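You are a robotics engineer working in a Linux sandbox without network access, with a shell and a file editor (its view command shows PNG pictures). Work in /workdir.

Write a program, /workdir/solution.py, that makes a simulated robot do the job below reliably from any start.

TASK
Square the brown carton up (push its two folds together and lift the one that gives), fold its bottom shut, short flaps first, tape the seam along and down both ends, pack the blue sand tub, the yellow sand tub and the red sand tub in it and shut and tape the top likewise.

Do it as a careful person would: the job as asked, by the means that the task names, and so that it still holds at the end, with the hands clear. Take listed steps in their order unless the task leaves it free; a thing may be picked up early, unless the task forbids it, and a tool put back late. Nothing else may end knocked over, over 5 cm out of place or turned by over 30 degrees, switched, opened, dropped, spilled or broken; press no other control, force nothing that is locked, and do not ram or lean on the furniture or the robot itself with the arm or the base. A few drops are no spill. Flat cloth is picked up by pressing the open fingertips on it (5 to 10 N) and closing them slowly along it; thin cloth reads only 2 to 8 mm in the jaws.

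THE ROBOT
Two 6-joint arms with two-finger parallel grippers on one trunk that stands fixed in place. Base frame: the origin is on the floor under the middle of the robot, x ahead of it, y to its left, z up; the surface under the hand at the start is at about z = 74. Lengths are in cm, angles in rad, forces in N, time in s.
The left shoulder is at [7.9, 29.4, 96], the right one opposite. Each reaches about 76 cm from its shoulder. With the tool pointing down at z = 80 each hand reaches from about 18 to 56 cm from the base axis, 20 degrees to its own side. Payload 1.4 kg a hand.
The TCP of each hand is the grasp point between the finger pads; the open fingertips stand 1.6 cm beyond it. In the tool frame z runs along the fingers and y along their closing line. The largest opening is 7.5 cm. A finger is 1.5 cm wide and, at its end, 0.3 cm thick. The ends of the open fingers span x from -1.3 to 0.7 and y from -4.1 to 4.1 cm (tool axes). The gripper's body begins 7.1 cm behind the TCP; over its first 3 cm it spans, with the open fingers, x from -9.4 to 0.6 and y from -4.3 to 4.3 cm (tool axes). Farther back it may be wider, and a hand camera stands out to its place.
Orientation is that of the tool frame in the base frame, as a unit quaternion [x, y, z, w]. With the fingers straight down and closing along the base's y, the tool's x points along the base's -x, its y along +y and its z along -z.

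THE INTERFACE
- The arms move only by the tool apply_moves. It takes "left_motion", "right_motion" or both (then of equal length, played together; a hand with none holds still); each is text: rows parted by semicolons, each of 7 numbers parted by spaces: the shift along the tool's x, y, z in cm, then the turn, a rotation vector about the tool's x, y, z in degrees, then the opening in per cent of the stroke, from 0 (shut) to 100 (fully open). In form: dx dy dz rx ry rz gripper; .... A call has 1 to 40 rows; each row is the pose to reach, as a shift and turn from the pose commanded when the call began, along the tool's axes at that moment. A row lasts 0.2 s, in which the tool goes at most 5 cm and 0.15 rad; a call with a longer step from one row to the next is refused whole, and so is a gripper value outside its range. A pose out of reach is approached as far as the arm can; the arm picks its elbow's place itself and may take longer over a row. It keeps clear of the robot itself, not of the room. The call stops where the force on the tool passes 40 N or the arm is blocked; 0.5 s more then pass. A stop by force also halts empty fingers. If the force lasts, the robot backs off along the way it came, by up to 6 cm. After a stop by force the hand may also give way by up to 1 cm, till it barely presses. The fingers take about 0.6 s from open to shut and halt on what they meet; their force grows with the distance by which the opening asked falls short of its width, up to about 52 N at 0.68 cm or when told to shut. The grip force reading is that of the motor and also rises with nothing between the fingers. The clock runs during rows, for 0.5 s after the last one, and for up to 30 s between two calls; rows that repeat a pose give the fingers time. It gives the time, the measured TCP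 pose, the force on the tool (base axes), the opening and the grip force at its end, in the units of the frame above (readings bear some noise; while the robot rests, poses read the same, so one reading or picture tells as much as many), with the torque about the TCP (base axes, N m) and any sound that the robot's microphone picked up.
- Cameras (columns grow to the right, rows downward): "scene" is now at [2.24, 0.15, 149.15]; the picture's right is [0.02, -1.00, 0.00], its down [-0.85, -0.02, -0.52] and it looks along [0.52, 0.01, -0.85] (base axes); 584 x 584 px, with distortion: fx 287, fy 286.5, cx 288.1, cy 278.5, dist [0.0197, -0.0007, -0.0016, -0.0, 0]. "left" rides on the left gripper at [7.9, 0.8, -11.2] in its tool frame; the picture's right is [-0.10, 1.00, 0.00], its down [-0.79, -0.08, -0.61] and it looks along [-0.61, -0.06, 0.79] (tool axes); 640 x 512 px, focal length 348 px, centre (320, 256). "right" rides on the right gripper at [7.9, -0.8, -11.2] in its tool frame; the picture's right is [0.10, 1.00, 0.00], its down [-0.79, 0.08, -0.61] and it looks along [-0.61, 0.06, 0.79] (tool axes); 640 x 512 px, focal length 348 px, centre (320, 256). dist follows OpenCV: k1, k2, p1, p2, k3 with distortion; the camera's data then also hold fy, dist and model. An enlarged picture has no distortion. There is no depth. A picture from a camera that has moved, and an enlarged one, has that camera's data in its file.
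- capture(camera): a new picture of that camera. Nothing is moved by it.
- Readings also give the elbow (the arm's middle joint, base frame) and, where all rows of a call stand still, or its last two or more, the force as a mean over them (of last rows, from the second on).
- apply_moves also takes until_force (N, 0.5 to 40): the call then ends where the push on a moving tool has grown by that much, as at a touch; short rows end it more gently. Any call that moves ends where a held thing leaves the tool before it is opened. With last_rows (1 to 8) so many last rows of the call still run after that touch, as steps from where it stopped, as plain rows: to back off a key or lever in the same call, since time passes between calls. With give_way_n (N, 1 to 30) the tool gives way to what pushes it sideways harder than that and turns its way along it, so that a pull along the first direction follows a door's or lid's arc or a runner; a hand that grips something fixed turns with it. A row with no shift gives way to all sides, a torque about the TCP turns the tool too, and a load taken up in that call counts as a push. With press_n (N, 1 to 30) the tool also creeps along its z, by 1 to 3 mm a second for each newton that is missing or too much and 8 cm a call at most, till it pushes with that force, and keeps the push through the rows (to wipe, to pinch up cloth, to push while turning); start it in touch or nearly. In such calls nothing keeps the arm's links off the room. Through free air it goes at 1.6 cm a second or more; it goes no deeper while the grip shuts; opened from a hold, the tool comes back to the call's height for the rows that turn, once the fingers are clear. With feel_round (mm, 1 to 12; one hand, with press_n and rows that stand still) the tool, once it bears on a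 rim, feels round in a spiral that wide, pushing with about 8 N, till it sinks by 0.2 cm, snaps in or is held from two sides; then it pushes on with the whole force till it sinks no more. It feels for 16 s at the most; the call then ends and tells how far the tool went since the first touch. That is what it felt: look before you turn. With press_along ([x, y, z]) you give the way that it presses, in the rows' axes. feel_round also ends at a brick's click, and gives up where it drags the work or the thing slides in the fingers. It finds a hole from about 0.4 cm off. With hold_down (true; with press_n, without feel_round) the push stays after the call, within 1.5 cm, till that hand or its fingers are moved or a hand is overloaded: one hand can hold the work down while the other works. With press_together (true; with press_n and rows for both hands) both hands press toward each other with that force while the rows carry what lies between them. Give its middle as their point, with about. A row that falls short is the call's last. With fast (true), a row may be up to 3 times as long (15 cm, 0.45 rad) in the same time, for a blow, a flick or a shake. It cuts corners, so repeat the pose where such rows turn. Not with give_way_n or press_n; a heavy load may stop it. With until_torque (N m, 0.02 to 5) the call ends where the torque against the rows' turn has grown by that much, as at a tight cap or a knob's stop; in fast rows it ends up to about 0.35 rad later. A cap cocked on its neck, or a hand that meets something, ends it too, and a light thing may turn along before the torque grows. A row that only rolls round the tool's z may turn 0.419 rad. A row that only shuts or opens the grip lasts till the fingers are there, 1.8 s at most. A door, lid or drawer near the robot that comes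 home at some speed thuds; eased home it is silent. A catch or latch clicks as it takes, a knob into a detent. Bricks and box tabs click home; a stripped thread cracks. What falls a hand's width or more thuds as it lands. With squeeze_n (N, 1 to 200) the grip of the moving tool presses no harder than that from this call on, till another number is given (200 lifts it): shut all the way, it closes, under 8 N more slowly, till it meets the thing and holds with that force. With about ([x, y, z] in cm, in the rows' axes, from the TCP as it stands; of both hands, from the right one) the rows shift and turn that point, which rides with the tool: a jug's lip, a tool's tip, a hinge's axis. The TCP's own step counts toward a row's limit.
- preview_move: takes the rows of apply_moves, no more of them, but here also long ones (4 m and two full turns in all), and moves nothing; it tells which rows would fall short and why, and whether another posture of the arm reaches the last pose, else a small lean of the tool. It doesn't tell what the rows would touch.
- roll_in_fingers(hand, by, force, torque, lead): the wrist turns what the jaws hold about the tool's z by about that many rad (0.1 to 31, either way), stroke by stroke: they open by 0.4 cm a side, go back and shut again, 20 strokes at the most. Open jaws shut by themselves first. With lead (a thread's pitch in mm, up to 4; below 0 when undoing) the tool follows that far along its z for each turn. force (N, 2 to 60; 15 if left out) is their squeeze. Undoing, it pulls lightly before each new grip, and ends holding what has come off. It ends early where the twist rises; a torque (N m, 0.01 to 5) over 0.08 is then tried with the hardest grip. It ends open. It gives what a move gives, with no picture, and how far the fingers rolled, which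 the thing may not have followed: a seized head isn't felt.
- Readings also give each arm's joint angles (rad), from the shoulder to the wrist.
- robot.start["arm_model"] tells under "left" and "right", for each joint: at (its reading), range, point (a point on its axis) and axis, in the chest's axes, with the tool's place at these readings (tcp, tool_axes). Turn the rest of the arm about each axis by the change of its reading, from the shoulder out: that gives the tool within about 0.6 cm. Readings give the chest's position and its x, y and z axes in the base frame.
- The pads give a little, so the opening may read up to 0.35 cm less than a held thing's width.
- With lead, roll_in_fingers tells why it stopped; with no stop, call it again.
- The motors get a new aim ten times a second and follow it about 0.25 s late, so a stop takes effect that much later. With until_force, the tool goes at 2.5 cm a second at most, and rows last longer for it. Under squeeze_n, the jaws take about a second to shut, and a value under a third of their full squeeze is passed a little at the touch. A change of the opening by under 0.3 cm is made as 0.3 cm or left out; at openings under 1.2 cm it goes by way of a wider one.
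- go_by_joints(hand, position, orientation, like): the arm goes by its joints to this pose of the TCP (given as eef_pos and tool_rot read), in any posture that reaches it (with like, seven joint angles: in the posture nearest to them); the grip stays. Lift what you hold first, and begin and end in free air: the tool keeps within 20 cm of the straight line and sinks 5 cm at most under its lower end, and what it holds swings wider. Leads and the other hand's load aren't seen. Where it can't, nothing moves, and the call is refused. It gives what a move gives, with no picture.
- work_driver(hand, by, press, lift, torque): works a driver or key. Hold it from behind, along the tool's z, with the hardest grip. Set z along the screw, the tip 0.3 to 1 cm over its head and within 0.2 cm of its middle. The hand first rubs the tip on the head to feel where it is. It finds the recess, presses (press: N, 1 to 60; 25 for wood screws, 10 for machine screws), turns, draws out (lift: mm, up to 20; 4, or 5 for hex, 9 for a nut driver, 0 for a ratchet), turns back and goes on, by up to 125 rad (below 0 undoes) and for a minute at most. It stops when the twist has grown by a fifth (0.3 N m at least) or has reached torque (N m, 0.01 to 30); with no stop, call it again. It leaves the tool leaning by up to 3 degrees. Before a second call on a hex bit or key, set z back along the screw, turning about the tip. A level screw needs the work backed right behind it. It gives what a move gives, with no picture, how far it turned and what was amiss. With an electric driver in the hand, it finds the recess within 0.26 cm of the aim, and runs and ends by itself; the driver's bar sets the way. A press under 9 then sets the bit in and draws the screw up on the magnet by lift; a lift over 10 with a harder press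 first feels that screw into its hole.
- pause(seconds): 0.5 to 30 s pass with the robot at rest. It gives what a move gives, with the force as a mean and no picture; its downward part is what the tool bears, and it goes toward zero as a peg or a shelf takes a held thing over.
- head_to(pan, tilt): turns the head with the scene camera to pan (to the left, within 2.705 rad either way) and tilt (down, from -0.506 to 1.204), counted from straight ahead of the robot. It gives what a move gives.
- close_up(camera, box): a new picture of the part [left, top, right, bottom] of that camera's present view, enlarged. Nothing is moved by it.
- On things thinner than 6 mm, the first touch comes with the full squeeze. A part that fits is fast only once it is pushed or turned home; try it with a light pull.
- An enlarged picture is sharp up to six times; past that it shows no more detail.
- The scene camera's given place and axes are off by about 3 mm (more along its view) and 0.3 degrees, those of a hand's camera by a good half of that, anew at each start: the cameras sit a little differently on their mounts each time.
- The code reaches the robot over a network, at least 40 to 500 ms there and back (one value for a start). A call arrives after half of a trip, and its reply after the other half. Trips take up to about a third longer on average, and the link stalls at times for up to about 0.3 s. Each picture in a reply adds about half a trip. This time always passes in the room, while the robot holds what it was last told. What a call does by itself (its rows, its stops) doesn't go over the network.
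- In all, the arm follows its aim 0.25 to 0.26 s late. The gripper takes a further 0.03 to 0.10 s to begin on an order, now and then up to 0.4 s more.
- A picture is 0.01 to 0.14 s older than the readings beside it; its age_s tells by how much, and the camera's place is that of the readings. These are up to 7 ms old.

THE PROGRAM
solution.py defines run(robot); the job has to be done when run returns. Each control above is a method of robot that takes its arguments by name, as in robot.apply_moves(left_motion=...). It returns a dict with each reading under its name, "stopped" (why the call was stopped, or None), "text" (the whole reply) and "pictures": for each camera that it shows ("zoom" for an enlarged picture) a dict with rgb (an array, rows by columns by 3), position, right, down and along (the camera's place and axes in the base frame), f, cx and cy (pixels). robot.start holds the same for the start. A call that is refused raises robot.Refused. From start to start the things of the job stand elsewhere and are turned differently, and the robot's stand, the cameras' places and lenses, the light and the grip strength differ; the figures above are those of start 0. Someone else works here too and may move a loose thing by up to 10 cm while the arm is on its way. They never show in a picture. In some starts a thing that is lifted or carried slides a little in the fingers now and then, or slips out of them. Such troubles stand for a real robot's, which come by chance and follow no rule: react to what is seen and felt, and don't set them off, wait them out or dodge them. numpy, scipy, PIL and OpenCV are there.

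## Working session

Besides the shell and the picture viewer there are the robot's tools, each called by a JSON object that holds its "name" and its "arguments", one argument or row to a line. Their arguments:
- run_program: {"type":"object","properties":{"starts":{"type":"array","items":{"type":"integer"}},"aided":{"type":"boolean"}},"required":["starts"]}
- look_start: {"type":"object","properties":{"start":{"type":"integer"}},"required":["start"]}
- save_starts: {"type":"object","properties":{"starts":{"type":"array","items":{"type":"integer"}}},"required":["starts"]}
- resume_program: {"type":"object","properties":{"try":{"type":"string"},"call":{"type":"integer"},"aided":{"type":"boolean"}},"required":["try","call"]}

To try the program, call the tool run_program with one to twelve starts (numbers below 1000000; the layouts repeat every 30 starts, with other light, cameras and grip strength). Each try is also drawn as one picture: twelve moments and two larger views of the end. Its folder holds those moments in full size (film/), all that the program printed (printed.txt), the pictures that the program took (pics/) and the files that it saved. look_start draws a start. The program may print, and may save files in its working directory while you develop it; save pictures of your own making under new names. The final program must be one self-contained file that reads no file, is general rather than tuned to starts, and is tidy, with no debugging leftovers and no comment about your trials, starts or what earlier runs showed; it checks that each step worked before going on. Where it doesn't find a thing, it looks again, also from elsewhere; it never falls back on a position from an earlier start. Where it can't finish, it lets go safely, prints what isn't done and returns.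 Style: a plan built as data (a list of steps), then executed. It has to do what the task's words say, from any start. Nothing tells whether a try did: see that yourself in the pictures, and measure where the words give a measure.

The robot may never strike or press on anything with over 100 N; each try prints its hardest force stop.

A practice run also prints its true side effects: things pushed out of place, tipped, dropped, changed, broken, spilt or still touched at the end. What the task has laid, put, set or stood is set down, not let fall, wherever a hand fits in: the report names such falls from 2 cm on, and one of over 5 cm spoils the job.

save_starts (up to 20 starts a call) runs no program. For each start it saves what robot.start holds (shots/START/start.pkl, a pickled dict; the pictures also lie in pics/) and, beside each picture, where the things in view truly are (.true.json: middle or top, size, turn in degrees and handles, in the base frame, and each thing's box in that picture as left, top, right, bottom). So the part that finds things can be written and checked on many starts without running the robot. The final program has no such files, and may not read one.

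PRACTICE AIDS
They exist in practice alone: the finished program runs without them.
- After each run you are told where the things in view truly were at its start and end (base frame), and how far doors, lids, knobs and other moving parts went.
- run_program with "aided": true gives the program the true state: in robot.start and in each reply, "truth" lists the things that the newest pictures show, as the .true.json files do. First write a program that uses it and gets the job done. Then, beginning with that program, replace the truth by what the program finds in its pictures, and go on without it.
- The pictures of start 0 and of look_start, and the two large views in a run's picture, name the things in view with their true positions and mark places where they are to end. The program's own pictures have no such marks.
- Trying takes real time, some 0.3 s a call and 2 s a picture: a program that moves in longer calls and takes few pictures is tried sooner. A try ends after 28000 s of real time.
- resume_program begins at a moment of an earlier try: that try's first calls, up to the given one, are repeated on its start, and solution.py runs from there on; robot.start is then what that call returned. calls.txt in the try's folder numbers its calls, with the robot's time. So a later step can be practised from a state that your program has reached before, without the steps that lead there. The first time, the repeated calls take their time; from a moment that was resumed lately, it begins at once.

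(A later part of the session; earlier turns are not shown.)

```bash
cd /workdir && cat src/b_things.py src/d_carton.py
```

```text
# ---------------------------------------------------------------- the things

HALF_LENGTH, HALF_WIDTH, HALF_HEIGHT, FLAP, BOARD = 11.0, 7.5, 5.05, 7.5, 0.35
END, SIDE = HALF_LENGTH + BOARD, HALF_WIDTH + BOARD


class Box(namedtuple('Box', 'centre yaw')):
    """The squared carton. s runs along its seam to the left, n across it away from the robot."""

    @property
    def s(self):
        return toward(self.yaw)

    @property
    def n(self):
        return toward(self.yaw - 90)

    @property
    def rim(self):
        return self.centre + HALF_HEIGHT * Z

    def block(self, above, near=SIDE, far=SIDE):
        """The room that it takes, with flaps that stand so high above its rim."""
        top = self.rim[2] + above
        return Block(level(self.centre + (far - near) / 2 * self.n, (top + TABLE) / 2), self.yaw,
                     vec(END, (near + far) / 2, (top - TABLE) / 2))


Gun = namedtuple('Gun', 'hub yaw')
Gun.__doc__ = "The tape gun lying on its side: the middle of its roll, and the heading from its handle to its head."

# Places on the gun, from the middle of its roll: toward its head, to its left, and up.
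HANDLE = vec(-10.5, -1.8, -0.3)
ROLLER = vec(10.4, -6.1, 0)
GUN_MIDDLE = vec(-1, -1, 0)
GUN_WEIGHT = 4.5
GUN_HEIGHT = TABLE + 2.9
ROLLER_RADIUS = 1.2
GUN_BALLS = np.array([[3.9 * cos(a), 3.9 * sin(a), z, 1.8] for a in range(0, 360, 36) for z in (-1.4, 1.4)] + [[0, 0, 0, 3.4]]
                     + [[f, -1.8, 0, 1.9] for f in (-8, -11, -14, -17.5)] + [[*ROLLER, 2.7], [6.5, -4, 0, 2.8]])


def gun_block(gun):
    return Block(level(gun.hub + turn(Z, gun.yaw) @ vec(-3.8, -0.95, 0), GUN_HEIGHT), gun.yaw, vec(15.4, 6.4, 2.9))


# ---------------------------------------------------------------- handling the carton

PARKING = dict(left=Way(vec(22, 42, 97), lean(35, 20)), right=Way(vec(20, -50, 97), lean(-45, 10)))


def park(job, *hands):
    """Take the hands out of the scene camera's view of the work."""
    for hand in hands or HANDS:
        arm = job.rig.arms[hand]
        arm.point = TIP
        if norm(arm.goal() - PARKING[hand].p) > 1:
            job.rig.travel(arm, PARKING[hand])


def square(job):
    """Hold the flat carton down, push its right fold toward the left one and lift it.

    The creases spring back, so the walls are taken well past upright.
    """
    rig = job.rig
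    flat = see_flat(job)
    O, s, n = flat.centre, flat.s, flat.n
    rig.blocks['carton'] = Block(O - 7.5 * s, flat.yaw, vec(18.5, 12.6, 1.3))
    R_left = turn(s, -38) @ lean(flat.yaw - 180, 25)
    R_right = turn(n, 40) @ turn(s, -27) @ lean(flat.yaw - 90)
    rig.left.point, rig.right.point = vec(0.7, 0, 1.6), vec(0, -3.75, 1.6)
    pin, fold = O - 1.5 * s - 14.5 * n, O - 27.2 * s - 1.5 * n
    rig.travel(rig.left, Way(pin + 6 * Z, R_left, 0))
    rig.travel(rig.right, Way(fold + 6 * Z, R_right, 100))
    rig.move(left=Way(pin - 0.5 * Z), right=Way(fold - 0.3 * Z), step=1.5)
    pin = level(pin, rig.left.at()[2])
    rig.move(left=Way(pin + 0.7 * Z), step=1.5)
    pin = pin + 2.6 * n
    rig.move(left=[Way(pin - 1.4 * n + 0.3 * Z), Way(pin + 0.25 * Z), Way(pin + 0.7 * n - 0.9 * Z)], step=0.5)
    pin = rig.left.at()
    rig.move(left=Way(pin, force=n - 10 * Z))
    rig.move(right=Way(fold + 1.7 * s + 0.3 * Z, force=4 * s), step=0.7)
    angles()  #DEV
    if (rig.right.at() - rig.right.goal()) @ s > 1.2:
        raise Trouble('the flat carton slid from under the left finger')
    hinge = O - HALF_LENGTH * s + 0.5 * Z - 1.5 * n
    rig.right.point = vec(0, -3.75, 1.2)

    def arc(angle, radius, push):
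        out = sin(angle) * Z - cos(angle) * s
        R = R_right @ turn(Y, 15 * np.clip((angle - 70) / 50, 0, 1))
        return Way(hinge + radius * out, R, force=-push * out * max(0, 1 - angle / 90))

    rig.move(right=[arc(a, 14.5, 4) for a in range(5, 91, 5)] + [arc(a, 13.5, 4) for a in range(95, 138, 6)], step=1.5)
    angles()  #DEV
    rig.wait(6)
    rig.move(right=[arc(a, 13.5, 0) for a in range(130, 65, -10)])
    rig.move(left=[Way(force=NO_PUSH), Way(pin - 5 * n + 6 * Z)], right=Way(rig.right.goal() + 4 * Z - 4 * s))
    rig.blocks['carton'] = Block(O, flat.yaw, vec(12.5, 12.6, 15.8))
    park(job)


def stand(job, foot):
    """Pinch the upper flap of the lying carton and tumble it onto its far end, which juts out by foot."""
    rig, arm = job.rig, job.rig.right
    box = see_box(job)
    rig.blocks['carton'] = Block(level(box.centre, TABLE), box.yaw, vec(12, 12.6, 15.8))
    hinge = box.centre - HALF_HEIGHT * box.n + (HALF_WIDTH + BOARD / 2) * Z
    arm.point = TCP

    def pinch(hinge, tilt, yaw, grip=None):
        R = lean(yaw - 90, tilt, 90)
        return Way(hinge - 5.5 * R[:, 2] - 5 * toward(yaw), R, grip)

    take = pinch(hinge, 60, box.yaw)
    before = hinge - 6 * box.n - 5 * box.s + Z
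    rig.travel(arm, Way(before - 3.5 * box.n + 3 * Z, take.R, 100))
    rig.move(right=[Way(before), take], step=2)
    rig.move(right=Way(grip=0), hold=1)
    pivot = job.bench - SIDE * X

    def tumbled(angle):
        return pivot + turn(Y, angle) @ vec(-2 * HALF_HEIGHT - foot, 0, HALF_WIDTH + SIDE + BOARD / 2)

    rig.move(right=[pinch(hinge + 6 * Z, 60, box.yaw), pinch(tumbled(55) + 3 * Z - 2 * X, 20, 90)], step=2)
    rig.move(right=[pinch(tumbled(a) - 0.3 * Z - 2 * X, tilt, 90) for a, tilt in ((55, 20), (65, 20), (75, 20), (83, 22), (90, 25))]
             + [pinch(tumbled(90), 25, 90)], step=1.5)
    rig.move(right=Way(grip=60), hold=1)
    rig.move(right=Way(arm.goal() - 6 * arm.aim[1][:, 2]))
    rig.blocks['carton'] = Box(job.bench + (HALF_HEIGHT + foot) * Z, 90).block(FLAP)
    park(job, 'right')


def on_flap(box, inward, angle, radius, off):
    """A point on the flap that folds toward inward: so far from its crease, and so far off its outer face."""
    long = abs(inward @ box.n) > 0.5
    crease = box.rim - (HALF_WIDTH + BOARD / 2) * inward if long else box.rim - BOARD * Z - (HALF_LENGTH + BOARD / 2) * inward
    return crease + radius * (sin(angle) * inward + cos(angle) * Z) + off * (sin(angle) * Z - cos(angle) * inward)


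def folding_push(inward, angle, radius, stiffness, lag=0, rest=0):
    """The push that a crease of this stiffness (N m / rad) takes; it yields from about 52 degrees on."""
    size = stiffness * math.radians(np.clip(angle - rest, 0, 52)) / radius * 100
    return size * (cos(angle - lag) * inward - sin(angle - lag) * Z)


def pinch_long_flap(box, side, along, tilt, angle, radius=6.0, grip=0, force=NO_PUSH):
    """The left hand's place on the near (-1) or the far (1) long flap."""
    R = turn(box.s, -side * angle) @ lean(box.yaw - 180, tilt)
    return Way(on_flap(box, -side * box.n, angle, radius, 0) + along * box.s, R, grip, force)


def spread(job):
    """Bend both long flaps outward, so that the short ones can pass between them."""
    rig = job.rig
    box = see_box(job)
    rig.blocks['carton'] = box.block(FLAP)
    s, n = box.s, box.n
    rig.left.point, rig.right.point = TCP, TIP
    R_right = lean(box.yaw - 35, 38)

    def pinch(angle, radius=6.0, grip=0, stiffness=0.0):
        return pinch_long_flap(box, -1, 6.5, 55, angle, radius, grip, folding_push(-n, -angle, radius, stiffness))

    def tip(angle, radius=6.0, stiffness=0.0):
        return Way(on_flap(box, -n, angle, radius, -0.6) + 4.5 * s, R_right, 0, folding_push(n, -angle, radius, stiffness))

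    rig.travel(rig.left, pinch(-10, 12, 50))
    rig.move(left=[pinch(0, 9, 50), pinch(0, 6, 50), pinch(0)], hold=1, step=2)
    rig.travel(rig.right, tip(20, 11))
    rig.move(right=tip(22, 6.5), step=2.5)
    sweep = range(10, -36, -5)
    rig.move(left=[pinch(min(0, a), stiffness=0.45) for a in sweep], right=[tip(a, stiffness=0.5) for a in sweep], step=1, hold=6)
    angles()  #DEV
    rig.move(left=[pinch(-20), pinch(-8), pinch(-8)], right=[tip(-20), tip(20), tip(20, 10.5)], step=2)
    rig.move(left=[pinch(-8, 6, 50), pinch(-8, 6, 50), pinch(-10, 11, 50)], step=2)
    rig.blocks['carton'] = box.block(FLAP, SIDE + 1.5, SIDE + 1.5)
    park(job)


def fold_short_flaps(job, deepest=140):
    """Push both short flaps in at once, well past shut, so that they stay down."""
    rig = job.rig
    box = see_box(job)
    rig.blocks['carton'] = box.block(FLAP, SIDE + 1.5, SIDE + 1.5)
    inward = dict(left=-box.s, right=box.s)
    first = dict(left=lean(box.yaw - 155, 42), right=lean(box.yaw - 35, 40))
    last = dict(left=lean(box.yaw - 135, 40), right=lean(box.yaw - 45, 28))

    def tips(*poses):
        return {hand: [Way(on_flap(box, inward[hand], angle, radius, 0.8), blend(first[hand], last[hand], np.clip((angle - 50) / 60, 0, 1)),
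                           0, folding_push(inward[hand], angle, radius, stiffness, 12)) for angle, radius, stiffness in poses]
                for hand in HANDS}

    for hand, (way,) in tips((-15, 11, 0)).items():
        rig.arms[hand].point = TIP
        rig.travel(rig.arms[hand], way)
    rig.move(**tips((-20, 6.6, 0)))
    DEV['top'] = box.centre[2] < 83  #DEV
    rig.follow(**tips(*[(a, 6.0, 0.4) for a in range(0, deepest + 1, 10)]))
    angles()  #DEV
    rig.wait(10)
    rig.move(**tips((110, 6.2, 0.2), (85, 6.2, 0), (30, 7, 0), (10, 10, 0)))
    park(job)


def tuck_short_flaps(job, box, pinch):
    """Hold both short flaps down with the open right hand, while the left one draws the near flap over them."""
    rig, s, n = job.rig, box.s, box.n
    R = lean(box.yaw, 26, 90)
    rig.right.point = TIP + 3.9 * np.sign(R[:, 1] @ s) * Y
    spot = box.rim + 5.2 * s - 1.6 * n - 1.2 * Z
    rig.travel(rig.right, Way(spot + 14 * Z - 5 * s + 2 * n, R, 100))
    rig.move(right=[Way(spot + 7 * Z - 2 * s), Way(spot + 3.5 * Z), Way(spot, force=-5 * Z)], step=1.5)
    angles(); rig.zoom(box.rim, 18)  #DEV
    rig.move(left=pinch(34, 0, 2), swing=0.06)
    angles()  #DEV
    rig.move(right=[Way(spot + 3 * Z, force=NO_PUSH), Way(spot + 7 * Z - 2 * s + 0.5 * n), Way(spot + 14 * Z - 5 * s + 2 * n)], step=2)
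    angles()  #DEV


def fold_long_flap(job, side, tuck=False):
    """Pinch the near (-1) or the far (1) long flap by its left end, and keep it folded till its crease has set."""
    rig, arm = job.rig, job.rig.left
    box = see_box(job)
    rig.blocks['carton'] = box.block(FLAP, SIDE + 1.5, SIDE + 1.5)

    def pinch(angle, grip=0, push=0.0, back=0.0):
        way = pinch_long_flap(box, side, 9.0, 76, angle, 6.2, grip, -push * Z)
        return way._replace(p=way.p - back * way.R[:, 2])

    arm.point = TCP
    rig.travel(arm, pinch(-5, 55, 0, 7))
    rig.move(left=[pinch(-5, 55), pinch(-5), pinch(-5)], step=2)
    if tuck:
        tuck_short_flaps(job, box, pinch)
    for angle in (0, 15, 30, 45, 60, 75, 84)[3 * tuck:]:
        rig.move(left=pinch(angle, 0, 5), swing=0.07)
        angles()  #DEV
    rig.wait(8); rig.zoom(box.rim, 18)
    angles()  #DEV
    rig.move(left=[pinch(60, 0, 3), pinch(50), pinch(50, 40), pinch(50, 40), pinch(50, 40, 0, 7)], step=2)
    park(job, 'left')


TAPING_YAW = 131


def against_end(inward, n, splay, pitch):
    """Tool axes that put a finger's rough back on an end wall; the pitch is counted from straight down toward n."""
    return frame(sin(splay) * inward + cos(splay) * (sin(pitch) * n - cos(pitch) * Z), np.cross(Z, n))


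def carry(job, route, axes, squeeze):
    """Squeeze the carton's end walls between the two shut hands and take it along a route.

    The route lists the middle between the hands, the yaw and the hands' pitch; axes gives both tools' axes for these two.
    """
    rig = job.rig
    rig.left.point = rig.right.point = TIP

    walls = [END + 0.2, END + 0.2]

    def hands(middle, yaw, pitch, gap=0.0, push=0.0, back=0.0):
        return [Way(middle + (wall + gap) * out - back * R[:, 2], R, 0, -push * out)
                for wall, out, R in zip(walls, (toward(yaw), -toward(yaw)), axes(yaw, pitch))]

    def go(*poses, **pace):
        rig.move(*map(list, zip(*poses)), **pace)

    def away(middle, yaw, pitch):
        return hands(middle, yaw, np.clip(pitch, 15, 50), 2.5, 0, 5)

    for arm, way in zip(rig.arms.values(), away(*route[0])):
        rig.travel(arm, way)
    go(hands(*route[0], 2.5), hands(*route[0]), hands(*route[0], 0, squeeze), step=1.5, hold=2)
    walls[:] = [abs((arm.at() - route[0][0]) @ toward(route[0][1])) for arm in rig.arms.values()]
    go(hands(*route[0], 0, squeeze))
    carton_fit(); rig.zoom(route[0][0], 22)  #DEV
    for a, b in zip(route, route[1:]):
        count = max(1, int(max(abs(b[1] - a[1]), abs(b[2] - a[2])) / 8))
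        go(*[hands(*(x + (y - x) * k / count for x, y in zip(a, b)), 0, squeeze) for k in range(1, count + 1)], step=1.2, swing=0.08)
        carton_fit()  #DEV
    rig.zoom(route[-1][0], 22)  #DEV
    go(hands(*route[-1]), hands(*route[-1], 2.5), away(*route[-1]), step=2)


def swivel(job, spot, yaw, above):
    """Slide and turn the carton on the table."""
    def axes(yaw, pitch):
        s = toward(yaw)
        return lean(yaw - 170, 45, -90), turn(s, -pitch) @ frame(sin(9) * s - cos(9) * Z, toward(yaw - 90))

    box = see_box(job)
    job.rig.blocks['carton'] = box.block(above)
    goal = Box(level(spot, box.centre[2]), yaw)
    carry(job, [(b.centre - 3 * b.n + Z, b.yaw, np.interp(b.yaw, (90, TAPING_YAW), (35, 55))) for b in (box, goal)], axes, 5)
    job.rig.blocks['carton'] = goal.block(above)
    park(job)


def turn_for_taping(job):
    """Turn the carton so that the arms work on opposite sides of its seam."""
    swivel(job, job.taping, TAPING_YAW + 5, 5.5)


def turn_back(job):
    swivel(job, job.bench + 2 * X, 87, 0.5)


def lay_down(job):
    """Tilt the taped carton onto its far edge, draw that edge nearer, and ease the carton over onto a long wall."""
    def axes(yaw, pitch):
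        s, n = toward(yaw), toward(yaw - 90)
        return against_end(-s, n, 50, pitch), against_end(s, n, 35, pitch)

    def tilted(edge, yaw, angle, press=0.0):
        lever = turn(toward(yaw), angle) @ ((HALF_HEIGHT + FLAP - 1) * Z - (SIDE + 3) * toward(yaw - 90))
        return edge + lever - press * Z, yaw, 58 - 0.35 * angle

    box = see_box(job)
    job.rig.blocks['carton'] = box.block(0.5)
    goal = vec(max(51, job.bench[0] + 1), job.bench[1], TABLE)
    first, last = level(box.centre + SIDE * box.n, TABLE), goal - 7 * X
    carry(job, [tilted(first, box.yaw, 0), tilted(first, box.yaw, 18), tilted(last, 90, 22)]
          + [tilted(last, 90, angle, 0.7) for angle in (35, 48, 60, 72)] + [(goal - X + (SIDE + 3.3) * Z, 90, 35)], axes, 5)
    job.rig.blocks['carton'] = Block(goal, 90, vec(12, 12.6, 15.8))
    park(job)
```

```bash
cd /workdir && cat src/e_pack.py src/e_tape.py
```

```text
# ---------------------------------------------------------------- packing

COLOURS = ('blue', 'yellow', 'red')
TUB_RADIUS, TUB_HEIGHT = 2.6, 4.2
PAD = vec(-0.5, 0, 0.4)
BELOW_LID = 1.0

# The hand is nearly as long as the carton's opening, so it leans for the two outer places.
Slot = namedtuple('Slot', 'along across azimuth tilt')
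SLOTS = dict(blue=Slot(0.1, 0.4, 0, 0), yellow=Slot(6.7, -1, 0, 38), red=Slot(-6.7, -1.2, -165, 38))


def tub_block(lid):
    return Block(lid - TUB_HEIGHT / 2 * Z, 0, vec(2.4, 2.4, TUB_HEIGHT / 2))


def at_tub(lid, R, above=0.0, grip=None):
    return Way(lid + (above - BELOW_LID) * Z, R, grip)


def tub_grasp(job, arm, colour, lid, tilt):
    """The best tool axes with this tilt for a tub whose lid is at this place, and their merit (below 0: unfit)."""
    blocks = [block for name, block in job.rig.blocks.items() if name not in (colour, 'tray', 'table')]
    bearing = heading(lid - arm.points[0])

    def merit(R):
        q, margin = arm.solve(at_tub(lid, R).p - R @ PAD, R)
        if margin < 0.15:
            return -1
        margin = min(margin, arm.ik(at_tub(lid, R, 6).p - R @ PAD, R, q)[1])
        balls = arm.balls(q, 100)
        return min((margin - 0.15) * 8, min(block.gap(balls).min() for block in blocks) - 0.3, 3)

    options = [lean(bearing + off, tilt) for off in (0, 20, -20, 40, -40, 60, -60, 80, -80)]
    merits = [merit(R) for R in options]
    return options[int(np.argmax(merits))], max(merits)


def take_tub(job, arm, colour, lid, R):
    rig = job.rig
    arm.point = PAD
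    rig.travel(arm, at_tub(lid, R, 6, 100))
    if norm(see_tub(job, colour) - lid) > 1:
        raise Trouble('the %s tub has been moved' % colour)
    rig.move(**{arm.name: at_tub(lid, R)}, step=1.5)
    rig.move(**{arm.name: Way(grip=0)}, hold=2)
    del rig.blocks[colour]
    arm.weight, arm.weight_at = 1.0, PAD
    arm.held = np.array([[*(PAD - (TUB_HEIGHT / 2 - BELOW_LID) * R[2]), 3.1]])
    rig.move(**{arm.name: at_tub(lid, R, 6)}, step=1.5)


def let_go(job, arm, grip):
    arm.weight, arm.held = 0.0, arm.held[:0]
    job.rig.move(**{arm.name: Way(grip=grip)}, hold=2)


def pass_tub(job, colour, lid):
    """Have the left hand put a tub where the right hand can take it."""
    rig = job.rig
    tray = rig.blocks['tray']
    others = [block for name, block in rig.blocks.items() if name not in (colour, 'tray', 'table')]
    places = []
    for x in np.arange(job.edge + 4.5, 52, 2):
        for y in np.arange(-10, 11, 2):
            ball = np.array([[x, y, TABLE, TUB_RADIUS]])
            inside = np.abs((ball[0, :3] - tray.centre) @ turn(Z, tray.yaw))[:2].max() < tray.half[0] - 4.5
            room = min(block.gap(ball).min() for block in others)
            if (inside or tray.gap(ball)[0] > 1.2) and room > 2:
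                places.append((0.5 * min(room, 7) - 0.2 * norm(ball[0, :2] - (38, 0)), vec(x, y, TABLE + TUB_HEIGHT + 0.4 * inside)))
    takes = [(tilt, *tub_grasp(job, rig.left, colour, lid, tilt)) for tilt in (20, 35, 5)]
    best = 0, None
    for _, place in sorted(places, key=lambda p: -p[0])[:12]:
        right = tub_grasp(job, rig.right, colour, place, SLOTS[colour].tilt)[1]
        for tilt, take, merit in takes:
            if min(right, merit) > best[0]:
                put, other = tub_grasp(job, rig.left, colour, place, tilt)
                if min(right, merit, other) > best[0]:
                    best = min(right, merit, other), (take, place, put)
        if best[0] > 1.5:
            break
    if best[1] is None:
        raise Trouble('there is no place to pass the %s tub' % colour)
    take, place, put = best[1]
    log('   pass', colour, f1(lid), f1(place), best[0])  #DEV
    take_tub(job, rig.left, colour, lid, take)
    rig.travel(rig.left, at_tub(place, put, 5))
    rig.move(left=at_tub(place, put, -0.2), step=1)
    let_go(job, rig.left, 100)
    rig.move(left=at_tub(place, put, 6))
    rig.blocks[colour] = tub_block(place)
    park(job, 'left')


def pack(job, colour):
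    """Set a tub down in the carton."""
    rig, arm, slot = job.rig, job.rig.right, SLOTS[colour]
    box = see_box(job)
    rig.blocks['carton'] = box.block(FLAP, SIDE + 1.5, SIDE + 1.5)
    lid = see_tub(job, colour)
    rig.blocks[colour] = tub_block(lid)
    R, merit = tub_grasp(job, arm, colour, lid, slot.tilt)
    log('   direct', colour, merit)  #DEV
    if merit < 1:
        pass_tub(job, colour, lid)
        lid = see_tub(job, colour)
        R, merit = tub_grasp(job, arm, colour, lid, slot.tilt)
    take_tub(job, arm, colour, lid, R)

    def inside(height, shift=0.0, forward=0, grip=None):
        place = level(box.centre + (slot.along + shift) * box.s + slot.across * box.n, TABLE + 2 * BOARD + TUB_HEIGHT)
        return at_tub(place, turn(box.s, -forward) @ lean(box.yaw + slot.azimuth, slot.tilt), height, grip)

    aside = 0 if slot.tilt else 1
    way = [inside(20, -2.3 * aside - 0.4 * slot.along, 15), inside(14, -2.3 * aside, 8), inside(6.3, -2.3 * aside),
           inside(5.3, 0.4 * aside), inside(2.5, 0.4 * aside)]
    rig.travel(arm, way[0])
    rig.move(right=way[1:], step=1.5)
    rig.move(right=inside(-0.3), step=0.8)
    rig.zoom(box.rim, 18); carton_fit()  #DEV
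    let_go(job, arm, 88)
    rig.move(right=way[::-1], step=2)
    park(job, 'right')
    log('   TUB', TRUTH.get(colour + ' sand tub'))  #DEV


# ---------------------------------------------------------------- the tape gun

def handle_grasp(tilt, reverse):
    """Tool axes in the gun's own axes. Only the reversed grasp can bring the roller to both ends of the carton."""
    return frame(vec(sin(tilt), 0, -cos(tilt)), -Y if reverse else Y)


CARRYING, TAPING = handle_grasp(25, False), handle_grasp(15, True)


def at_handle(gun, grasp, above=0.0, back=0.0, grip=None):
    R = turn(Z, gun.yaw) @ grasp
    return Way(gun.hub + turn(Z, gun.yaw) @ HANDLE + above * Z - back * R[:, 2], R, grip)


def take_gun(job, grasp):
    rig, arm = job.rig, job.rig.right
    gun = see_gun(job)
    rig.blocks['gun'] = gun_block(gun)
    arm.point = TCP
    rig.travel(arm, at_handle(gun, grasp, 0, 7, 70))
    rig.move(right=at_handle(gun, grasp), step=2)
    rig.move(right=Way(grip=0), hold=2)
    del rig.blocks['gun']
    arm.weight, arm.weight_at = GUN_WEIGHT, (GUN_MIDDLE - HANDLE) @ grasp
    arm.held = np.c_[(GUN_BALLS[:, :3] - HANDLE) @ grasp, GUN_BALLS[:, 3]]
    rig.move(right=at_handle(gun, grasp, 4), step=1)


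def lay_gun(job, gun, grasp):
    rig, arm = job.rig, job.rig.right
    arm.point = TCP
    rig.travel(arm, at_handle(gun, grasp, 4))
    rig.move(right=at_handle(gun, grasp, 0.3), step=1)
    arm.weight, arm.held = 0.0, arm.held[:0]
    rig.move(right=at_handle(gun, grasp), step=1)
    rig.move(right=Way(grip=70), hold=2)
    rig.move(right=at_handle(gun, grasp, 0, 7))
    job.gun = gun
    rig.blocks['gun'] = gun_block(gun)


def ready_gun(job):
    """Turn the gun on the table, so that it can be taken the other way round."""
    take_gun(job, CARRYING)
    lay_gun(job, job.gun_rest, CARRYING)
    park(job, 'right')


def return_gun(job):
    take_gun(job, CARRYING)
    lay_gun(job, job.gun_home, CARRYING)
    park(job, 'right')


def pick_up_gun(job):
    job.box = see_box(job)
    job.rig.blocks['carton'] = job.box.block(5.5)
    take_gun(job, TAPING)


def put_down_gun(job):
    lay_gun(job, job.gun_rest, TAPING)
    park(job)


# ---------------------------------------------------------------- taping

TAIL = 5.5
FAR_TILT = -55
WALL_PUSH, TOP_PUSH = 3.8, 6.0


class Seam:
    """Places for the roller: so far along the seam from its right end, and so high over the shut flaps."""

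    def __init__(self, job):
        self.rig, self.arm = job.rig, job.rig.right
        self.s, self.n = job.box.s, job.box.n
        self.corner = job.box.rim + BOARD * Z - END * self.s
        self.arm.point = (ROLLER - HANDLE) @ TAPING

    def way(self, along, up, tilt=0, ahead=0.0, down=0.0):
        head, left = sin(tilt) * self.s - cos(tilt) * Z, -sin(tilt) * Z - cos(tilt) * self.s
        R = np.column_stack([head, left, np.cross(head, left)]) @ TAPING
        return Way(self.corner + along * self.s + up * Z, R, 0, ahead * self.s - down * Z)

    def roller(self):
        offset = self.arm.at() - self.corner
        return offset @ self.s, offset[2]

    def go(self, *places, step=1.5):
        DEV['quiet'] = 1  #DEV
        self.rig.move(right=[self.way(*place) for place in places], step=step)
        DEV['quiet'] = 0; log('t%.0f' % DEV['time'], f1(places[-1]), '-> s %.2f z %.2f n %.2f' % (*self.roller(), (self.arm.at() - self.corner) @ self.n), self.rig.sounds[-30:].replace('heard: ', ''))  #DEV
        return self.roller()


def hold_flaps(job):
    """Press both long flaps shut with the left hand's two fingertips."""
    rig, box = job.rig, job.box
    spot = box.rim + 4.5 * box.s
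    rig.left.point = TIP
    rig.travel(rig.left, Way(spot + 9 * Z, lean(box.yaw - 180, 47), 100))
    rig.move(left=Way(spot + 4.2 * Z), step=1.5)
    angles(); rig.zoom(box.rim, 18)  #DEV
    rig.move(left=[Way(spot + 3.4 * Z, None, 80, -4 * Z), Way(spot + 2.3 * Z, None, 58, -9 * Z), Way(spot + 0.6 * Z, None, 40, -13 * Z)], step=1)
    angles()  #DEV
    job.box = see_box(job)
    rig.blocks['carton'] = job.box.block(0.5)


def start_strip(job):
    """Stick the tape to the right end wall, and roll it up over the edge and onto the flaps."""
    seam = Seam(job)
    job.rig.travel(seam.arm, seam.way(-5, -TAIL + 1))
    job.rig.zoom(seam.corner, 20); gun_truth(job, seam)  #DEV
    wall = seam.go((-3, -TAIL), (-ROLLER_RADIUS - 0.6, -TAIL, 0, 2.5))[0]
    wall = seam.go((wall, -TAIL, 0, WALL_PUSH))[0]
    along, up = seam.go((wall, -2, 0, WALL_PUSH), step=1)
    for height in np.arange(-1.5, 3, 0.4):
        along, up = seam.go((wall, height, 0, WALL_PUSH))
        if along > wall + 0.8:
            break
    along, up = seam.go((max(along, wall + 2), height + 0.8, 0, 0, TOP_PUSH))
    seam.go((wall + 8.5, up, 0, 0.5, TOP_PUSH), step=1)
    job.wall = wall
    job.rig.zoom(job.box.rim, 20); angles()  #DEV


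def anchor(job):
    """Move the left hand out of the gun's way, and hold the carton down by its far side."""
    rig, box = job.rig, job.box
    arm = rig.left
    rig.move(left=[Way(force=NO_PUSH), Way(arm.goal() + 3 * Z + 2 * box.s, None, 0)])
    spot = box.rim + 6.5 * box.s + 6.2 * box.n
    rig.travel(arm, Way(spot + 3.5 * Z, lean(box.yaw - 221, 68, -35), 0))
    rig.move(left=Way(spot), step=1.5)
    rig.move(left=Way(arm.at(), force=-12 * Z))
    angles()  #DEV


def end_strip(job):
    """Roll the tape on over the left edge and down the left end wall, and tear it off."""
    seam = Seam(job)
    begin, up = seam.roller()
    edge = job.wall + ROLLER_RADIUS + 2 * END
    for t in (1 / 3, 2 / 3, 1):
        up = seam.go((begin + t * (edge - 3 - begin), up, t * FAR_TILT, 0.3, TOP_PUSH), step=1)[1]
    top = up
    job.rig.zoom(job.box.rim, 20); angles(); gun_truth(job, seam); mark(job, 'anchor_edge')  #DEV
    for ahead in np.arange(edge - 2.5, edge + 4, 0.5):
        along, up = seam.go((ahead, top, FAR_TILT, 0, 4.5))
        if up < top - 0.8:
            break
    wall = seam.go((along, min(up, top - 2), FAR_TILT, -2.5, 0))[0]
    wall = seam.go((wall, min(up, top - 2), FAR_TILT, -WALL_PUSH, 0))[0]
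    low = top - ROLLER_RADIUS - TAIL
    seam.go((wall, low, FAR_TILT, -WALL_PUSH), step=1)
    job.rig.zoom(job.box.rim, 20); angles(); gun_truth(job, seam)  #DEV
    job.rig.heard()
    for tilt in (-46, -41, -38, -35):
        seam.go((wall, low, tilt, -WALL_PUSH))
        if 'snap' in job.rig.heard():
            break
    seam.go((wall, low, tilt - 5), (wall + 1.5, low, tilt - 5))
    job.rig.move(left=[Way(force=NO_PUSH), Way(job.rig.left.goal() + 2 * Z), Way(job.rig.left.goal() + 3 * Z + 3 * seam.n)])
    park(job, 'left')
    seam.go((wall + 3, low + 1, tilt - 5), (wall + 3, top + 2, tilt - 5))
```

```bash
cd /workdir && cat src/t_truth.py src/dev.py src/z_dev.py tmp/e.py tmp/stop.py dev/mk.sh dev/pic.py dev/sol.py
```

```text
def carton_parts(x, now):
    R = Rotation.from_rotvec(x[3:6]).as_matrix(); u, w, m = R[:, 0], R[:, 1], R[:, 2]
    d, e = cos(x[6]) * u + sin(x[6]) * m, -sin(x[6]) * u + cos(x[6]) * m
    out = {}
    for name, c, inward, h, ax in (('front', -7.5 * d, m, 5.05, u), ('back', 7.5 * d, -m, 5.05, u), ('left', -11 * u, -e, 4.7, d), ('right', 11 * u, e, 4.7, d)):
        c = x[:3] + c - 0.175 * inward
        out['brown carton' + ('' if name == 'front' else ' %s wall' % name)] = (c, None if name == 'front' else w)
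        for end, k in (('top', 1), ('bottom', -1)):
            n = 'brown carton %s %s flap' % (name, end); f = now.get(n, 0)
            out[n] = (c + k * (h + 3.75 * cos(f)) * w + 3.75 * sin(f) * inward, ax)
    return out


def carton_truth(job):
    for k in [k for k in TRUTH if 'carton' in k]: del TRUTH[k]
    job.rig.look()
    view = job.rig.zoom(job.rig.blocks['carton'].centre if 'carton' in job.rig.blocks else vec(50, -22, 74), 24)
    x, now = carton_fit()
    angles()
    pickle.dump((view.__dict__, x, now, {h: a.balls(a.q) for h, a in job.rig.arms.items()}), open('box_%04d.pkl' % DEV['time'], 'wb'))
    R = Rotation.from_rotvec(x[3:6]).as_matrix()
    return x[:3], heading(R[:, 0] * np.sign(R[1, 0])), x[6]


def carton_fit():
    if DEV.get('dry'): return
    T = {k: t for k, t in TRUTH.items() if 'carton' in k and 'centre' in t}
    now = {k: t['now'] for k, t in T.items() if 'now' in t}
    def res(x):
        P = carton_parts(x, now); r = [0.003 * (x[6] - 90)]
        for k, t in T.items():
            r += list(P[k][0] - t['centre'])
            if 'axis' in t: r += list(10 * np.cross(P[k][1], t['axis']))
            if k.endswith('wall'): r.append(0.3 * (x[6] - (180 - t['now'] if 'back' in k else t['now'])))
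        return r
    c0 = np.mean([t['centre'] for t in T.values()], 0)
    fit = min((least_squares(res, np.r_[c0, rotvec(turn(Z, yaw) @ turn(X, p)), 60]) for p in (0, -90, 180, 90) for yaw in (-90,)), key=lambda f: f.cost)
    x = fit.x; R = Rotation.from_rotvec(x[3:6]).as_matrix()
    s = R[:, 0] * np.sign(R[1, 0])
    log('   CARTON', f1(x[:3]), 'yaw %.0f roll %.0f' % (heading(s), math.degrees(math.asin(s[2]))), 'pitch %.0f' % math.degrees(math.atan2(R[:, 1] @ toward(heading(s) - 90), R[2, 1])), 'a %.0f' % x[6], 'cost %.2f' % fit.cost, len(T))
    return x, now


def see_flat(job):
    C, yaw, a = carton_truth(job)
    return Box(level(C + 7.5 * toward(yaw), TABLE), yaw)


def see_box(job):
    C, yaw, a = carton_truth(job)
    return Box(C, yaw)


def see_gun(job):
    job.rig.look()
    t = TRUTH['red tape gun']
    return Gun(vec(*t['centre']) + turn(Z, t['yaw']) @ vec(3.8, 0.95, 0), t['yaw'])


def see_tub(job, colour):
    job.rig.look()
    return vec(*TRUTH[colour + ' sand tub']['foot_top_z'])[1] * Z + level(TRUTH[colour + ' sand tub']['centre'], 0)


def see_room(job):
    job.rig.look()
    t = [t for n, t in TRUTH.items() if 'shirt' in n][0]
    return round((t['centre'][0] - 17) / 5) * 5.0, Block(level(TRUTH['order tray']['centre'], TABLE), TRUTH['order tray']['yaw'], vec(9.5, 9.5, 1.2))


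def free_spot(job, x, y, yaw, length, width):
    """The place nearest to (x, y), to the right of the tray, where an outline of these half sizes is clear of it."""
    corners = [(a, b, 0) for a in np.linspace(-length, length, 13) for b in np.linspace(-width, width, 13)] @ turn(Z, yaw).T
    while job.rig.blocks['tray'].gap(np.c_[corners + (x, y, TABLE), np.zeros(len(corners))]).min() < 1.2:
        y -= 0.25
    return vec(x, y, TABLE)


def survey(job):
    rig = job.rig
    for h, a in rig.arms.items():
        a.dq, a.dp = np.radians(CAL28[h][:6]), vec(*CAL28[h][6:9])
        rig.settle(a)
    job.edge, rig.blocks['tray'] = see_room(job)
    for c in COLOURS:
        rig.blocks[c] = tub_block(see_tub(job, c))
    rig.blocks['table'] = Block(vec(job.edge + 50, 0, TABLE - 10), 0, vec(50, 120, 10))
    rig.blocks['back'] = Block(vec(job.edge + 58, 0, TABLE), 0, vec(20, 120, 60))
    park(job)
    rig.face(-0.35, 0.95)
    job.gun_home = job.gun = see_gun(job)
    rig.blocks['gun'] = gun_block(job.gun)
    spots(job)


def spots(job):
    home = job.gun_home.hub
    y = max(-20.5, home[1] + 27.5)
    job.flat = Box(free_spot(job, max(52, job.edge + 16), max(-19, home[1] + 35), 90, 11.4, 12.6), 90)
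    job.bench = free_spot(job, max(46, job.edge + 10), y, 90, END, SIDE + 1.5)
    job.taping = free_spot(job, max(48, job.edge + 11), y, TAPING_YAW, END, SIDE)
    job.gun_rest = Gun(vec(max(53, job.edge + 14), job.taping[1] - 24, GUN_HEIGHT), 52)
    log('SPOTS', f1(job.flat.centre), f1(job.bench), f1(job.taping))


def gun_truth(job, seam):
    t = TRUTH.get('red tape gun')
    if t and not DEV.get('dry'):
        p, R = seam.arm.fk(seam.arm.q)
        c = p + R @ ((vec(-3.8, -0.95, 0) - HANDLE) @ TAPING)
        e = vec(*t['centre']) - c
        log('   GUN true-model s %.1f n %.1f z %.1f' % (e @ seam.s, e @ seam.n, e[2]), t.get('yaw'), t.get('tilt'))


# ---------------------------------------------------------------- DEV
import pickle, os, sys, traceback
LOG = open('log.txt', 'a', buffering=1) if __name__ != 'lib' else sys.stdout
TRUTH = {}
DEV = dict(quiet=0, time=0, margin=9)
CAL28 = dict(left=[0.2,0.1,-0.2,6.8,-0.5,0.6,2.3,0,-0.6], right=[0.5,-0.3,1.3,1.6,1.3,-3,1,-0.1,0.3])


def log(*a):
    print(*a, file=LOG)


def dev_start(start):
    if 'arm_model' not in start:
        start = dict(start, arm_model=ARM0)
        start.setdefault('chest position', [0, 0, 96])
    return start


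def dev_read(rig, r):
    DEV['time'] = r.get('time', DEV['time']); DEV['rig'] = rig
    for x in r.get('truth') or []:
        TRUTH[x['name']] = x


def dev_row(arm, q, margin):
    if margin < DEV['margin']:
        DEV['margin'] = margin; DEV['margin_q'] = (arm.name[0], np.round(q, 2).tolist(), f1(arm.fk(q)[0]))


def f1(v):
    return '(' + ' '.join('%.1f' % x for x in v) + ')'


def dev_moved(rig, part, r):
    extra = [l for l in r['text'].split('\n') if l and not l.startswith(('time', 'left_', 'right_', 'chest', 'head', 'left joints', 'right joints', 'truth'))]
    if not DEV['quiet'] or r['stopped'] or any(not e.startswith('heard') for e in extra):
        log('t%.0f' % r['time'], *['%s %s e%s%s w%.1f' % (a.name[0], f1(a.goal()), f1(a.at() - a.goal()), ' F' + f1(a.force) + 'lag' + f1(a.command[0] - a.chain(a.q)[0]) if a.force.any() else '', a.width) for a in part], r['stopped'] or '', *extra)


def dev_follow(m, e):
    if not DEV.get('dry'):
        log('   F', ' '.join('%.0f' % TRUTH.get('brown carton %s %s flap' % (w, 'top' if DEV.get('top') else 'bottom'), {}).get('now', -99) for w in ('left', 'right', 'back', 'front')), 'miss', f1(m[0]), f1(m[1]), 'extra', f1(e[0]), f1(e[1]))


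def angles():
    ab = lambda n: ''.join(w[0].upper() if w == 'back' else w[0] for w in n.split()[2:])
    c = TRUTH.get('brown carton', {})
    log('   ANG', ' '.join('%s=%.0f' % (ab(n), t['now']) for n, t in sorted(TRUTH.items()) if 'now' in t), c.get('centre'), c.get('yaw'), c.get('tilt'))


def mark(job, name):
    rig = job.rig
    log('MARK', name, DEV['time'])
    st = dict(job={k: v for k, v in job.__dict__.items() if k != 'rig'}, blocks=rig.blocks, truth=TRUTH,
              arms={h: {k: getattr(a, k) for k in 'dq dp point weight weight_at held command aim grip force q'.split()} for h, a in rig.arms.items()})
    def plain(x):
        if isinstance(x, dict): return {k: plain(v) for k, v in x.items()}
        if isinstance(x, View): return None
        if isinstance(x, tuple) and hasattr(x, '_fields'): return ('NT', type(x).__name__, [plain(v) for v in x])
        if isinstance(x, list): return [plain(v) for v in x]
        return x
    with open('state_%s.pkl' % name, 'wb') as f:
        pickle.dump((DEV['time'], pickle.dumps(plain(st))), f)


def resume(job):
    if 'RESUME' not in globals():
        return None
    def rich(x):
        if isinstance(x, dict): return {k: rich(v) for k, v in x.items()}
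        if isinstance(x, tuple) and len(x) == 3 and isinstance(x[0], str) and x[0] == 'NT': return globals()[x[1]](*[rich(v) for v in x[2]])
        if isinstance(x, list): return [rich(v) for v in x]
        return x
    st = rich(pickle.loads(RESUME))
    job.__dict__.update(st['job']); job.rig.blocks = st['blocks']
    for h, d in st['arms'].items():
        job.rig.arms[h].__dict__.update(d)
    if len(job.rig.right.held) > 5: job.rig.right.held = np.c_[(GUN_BALLS[:, :3] - HANDLE) @ TAPING, GUN_BALLS[:, 3]]
    job.rig.look()
    return RESUME_AT


ARM0 = {'left': {'at': [0.32498, 0.30177, 0.0, 1.58598, 1.25926, 1.56957, 0.32655], 'range': [[-2.58309, 3.01942], [-1.53589, 2.05949], [0.0, 0.0], [0.03491, 3.05433], [-1.53589, 1.53589], [0.03491, 3.10669], [-2.05949, 2.05949]], 'point': [[6.0, 30.0, -4.09], [7.89, 29.36, 0.0], [7.89, 29.36, 0.0], [15.33, 26.85, 25.21], [39.16, 18.82, 23.27], [42.87, 17.58, 15.85], [39.11, 18.84, 12.34]], 'axis': [[0.0, 0.0, -1.0], [0.3194, 0.9476, 0.0], [0.0, 0.0, 0.0], [0.3194, 0.9476, 0.0], [0.3194, 0.9476, 0.0], [0.9476, -0.3193, -0.0055], [0.0055, -0.0006, 1.0]], 'slides': [False, False, False, False, False, False, False], 'tcp': [34.63, 18.84, -0.74], 'tool_axes': [[-1.0, -0.0014, 0.0055], [-0.0014, 1.0, 0.0006], [-0.0055, 0.0006, -1.0]]}, 'right': {'at': [0.59376, 0.36722, 0.0, 1.49767, 1.27531, 1.56678, 0.59446], 'range': [[-2.58309, 3.01942], [-1.53589, 2.05949], [0.0, 0.0], [0.03491, 3.05433], [-1.53589, 1.53589], [0.03491, 3.10669], [-2.05949, 2.05949]], 'point': [[6.0, -30.0, -4.09], [7.66, -28.88, 0.0], [7.66, -28.88, 0.0], [15.51, -23.58, 24.64], [36.39, -9.48, 23.28], [39.67, -7.27, 15.89], [36.39, -9.47, 12.35]], 'axis': [[0.0, 0.0, 1.0], [-0.5595, 0.8288, 0.0], [0.0, 0.0, 0.0], [-0.5595, 0.8288, 0.0], [-0.5595, 0.8288, 0.0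], [-0.8288, -0.5595, -0.0015], [-0.001, 0.0042, -1.0]], 'slides': [False, False, False, False, False, False, False], 'tcp': [31.98, -9.41, -0.74], 'tool_axes': [[-1.0, 0.0007, 0.001], [0.0007, 1.0, 0.0042], [-0.001, 0.0042, -1.0]]}}


class Job:
    def __init__(self, robot):
        self.rig = Rig(robot)


def run(robot):
    job = Job(robot)
    at = resume(job)
    names = [n for n, f in STEPS]
    try:
        for n, f in STEPS[names.index(at) + 1 if at in names else 0:]:
            log('==', n)
            try: f(job)
            except Trouble as e:
                if 'moved' not in str(e): raise
                log('RETRY', e); park(job); f(job)
            mark(job, n)
            if n == STOP: break
    except Trouble as e:
        log('TROUBLE', e, [(f.name, f.lineno) for f in traceback.extract_tb(e.__traceback__)][1:])
        if DEV.get('dry'): raise
    try:
        job.rig.look(); angles(); job.rig.zoom(job.bench + 8 * Z, 24)
    except Exception as e:
        log(repr(e))
from functools import partial
def pack_blue(job):
    for c in COLOURS:
        if c not in job.rig.blocks: job.rig.blocks[c] = tub_block(see_tub(job, c))
    job.rig.blocks['tray'] = job.rig.blocks['tray']._replace(half=vec(9.5, 9.5, 1.2))
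    job.up = 1
    pack(job, 'blue')
def up(job):
    job.up = 1
    stand(job, BOARD)
def board(job):
    job.rig.robot.close_up(camera='scene', box=[300, 75, 430, 205])
STEPS = [('survey', survey),  ('square', square), ('stand', partial(stand, foot=FLAP + 0.15)), ('spread', spread), ('short', fold_short_flaps), ('far', partial(fold_long_flap, side=1)), ('near', partial(fold_long_flap, side=-1)), ('turn', turn_for_taping),
         ('ready', ready_gun), ('gun', pick_up_gun), ('hold', hold_flaps), ('start', start_strip), ('anchor', anchor), ('end', end_strip), ('down', put_down_gun),
         ('back', turn_back), ('lay', lay_down), ('upright', up), ('spread2', spread), ('blue', pack_blue), ('yellow', partial(pack, colour='yellow')), ('red', partial(pack, colour='red')),
         ('short2', partial(fold_short_flaps, deepest=120)), ('near2', partial(fold_long_flap, side=-1, tuck=True)), ('far2', partial(fold_long_flap, side=1)), ('turn2', turn_for_taping), ('gun2', pick_up_gun), ('hold2', hold_flaps), ('start2', start_strip), ('anchor2', anchor), ('end2', end_strip), ('down2', put_down_gun), ('home', return_gun)]
STOP = None
STOP='far2'
#!/bin/bash
# usage: [R=018:mark] [N=lines] dev/mk.sh extra files...   (dev build + dry run)
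cd /workdir; cat src/a_base.py src/dev.py src/b_things.py src/d_carton.py src/e_*.py src/t_truth.py src/z_dev.py "$@" > solution.py 2>/dev/null
if [ -n "$R" ]; then python3 - "$R" <<'P'
import sys,glob,pickle
t,m=sys.argv[1].split(':')
d=sorted(glob.glob('runs/%s*'%t))[0]
tm,st=pickle.load(open('%s/state_%s.pkl'%(d,m),'rb'))
calls=[l.split() for l in open(d+'/calls.txt') if l.split() and l.split()[0].isdigit()]
c=[int(l[0]) for l in calls if float(l[1])<=tm+0.051][-1]
open('solution.py','a').write('\nRESUME = %r\nRESUME_AT = %r\n'%(st,m))
print('resume try',d[5:],'call',c)
P
fi
python3 -m py_compile solution.py
./py dev/dry.py 2>&1 | cut -c1-400 | tail -${N:-2}
from sol import *
import glob,json
from PIL import Image
def load(f):
    j=json.load(open(f[:-4]+'.json')); j=j.get('camera',j) if 'position' not in j else j
    return View(dict(j,rgb=np.array(Image.open(f).convert('RGB'))))
def sheet(ims,cols,w,out='/workdir/tmp/m.png'):
    ims=[cv2.resize(np.ascontiguousarray(i if i.ndim==3 else np.dstack([i]*3)).astype(np.uint8),(w,w),interpolation=cv2.INTER_AREA) for i in ims]
    ims+=[np.zeros_like(ims[0])]*(-len(ims)%cols)
    Image.fromarray(np.vstack([np.hstack(ims[k:k+cols]) for k in range(0,len(ims),cols)])).save(out)
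import sys,pickle,itertools
g={'__name__':'lib'}
exec(compile(open('/workdir/solution.py').read(),'solution.py','exec'),g)
globals().update({k:v for k,v in g.items() if not k.startswith('__')})
np.set_printoptions(precision=2,suppress=True,linewidth=200)
def arms():
    A={h:Arm(h,ARM0[h],vec(0,0,96)) for h in HANDS}
    for a in A.values(): a.q=a.q0; a.grip=0
    return A
def cloud(b,long=0,short=90):
    P=[]
    for i,t,w,a in ((b.n,b.s,10.7,long),(-b.n,b.s,10.7,long),(b.s,b.n,7.2,short),(-b.s,b.n,7.2,short)):
        for x in np.linspace(-w,w,15):
            P+=[on_flap(b,i,a,r,0)+x*t for r in (0,2,4,6,7.5)]+[on_flap(b,i,0,r,0)+x*t for r in (-2.5,-5,-8)]
    return np.c_[P,np.full(len(P),0.2)]
```

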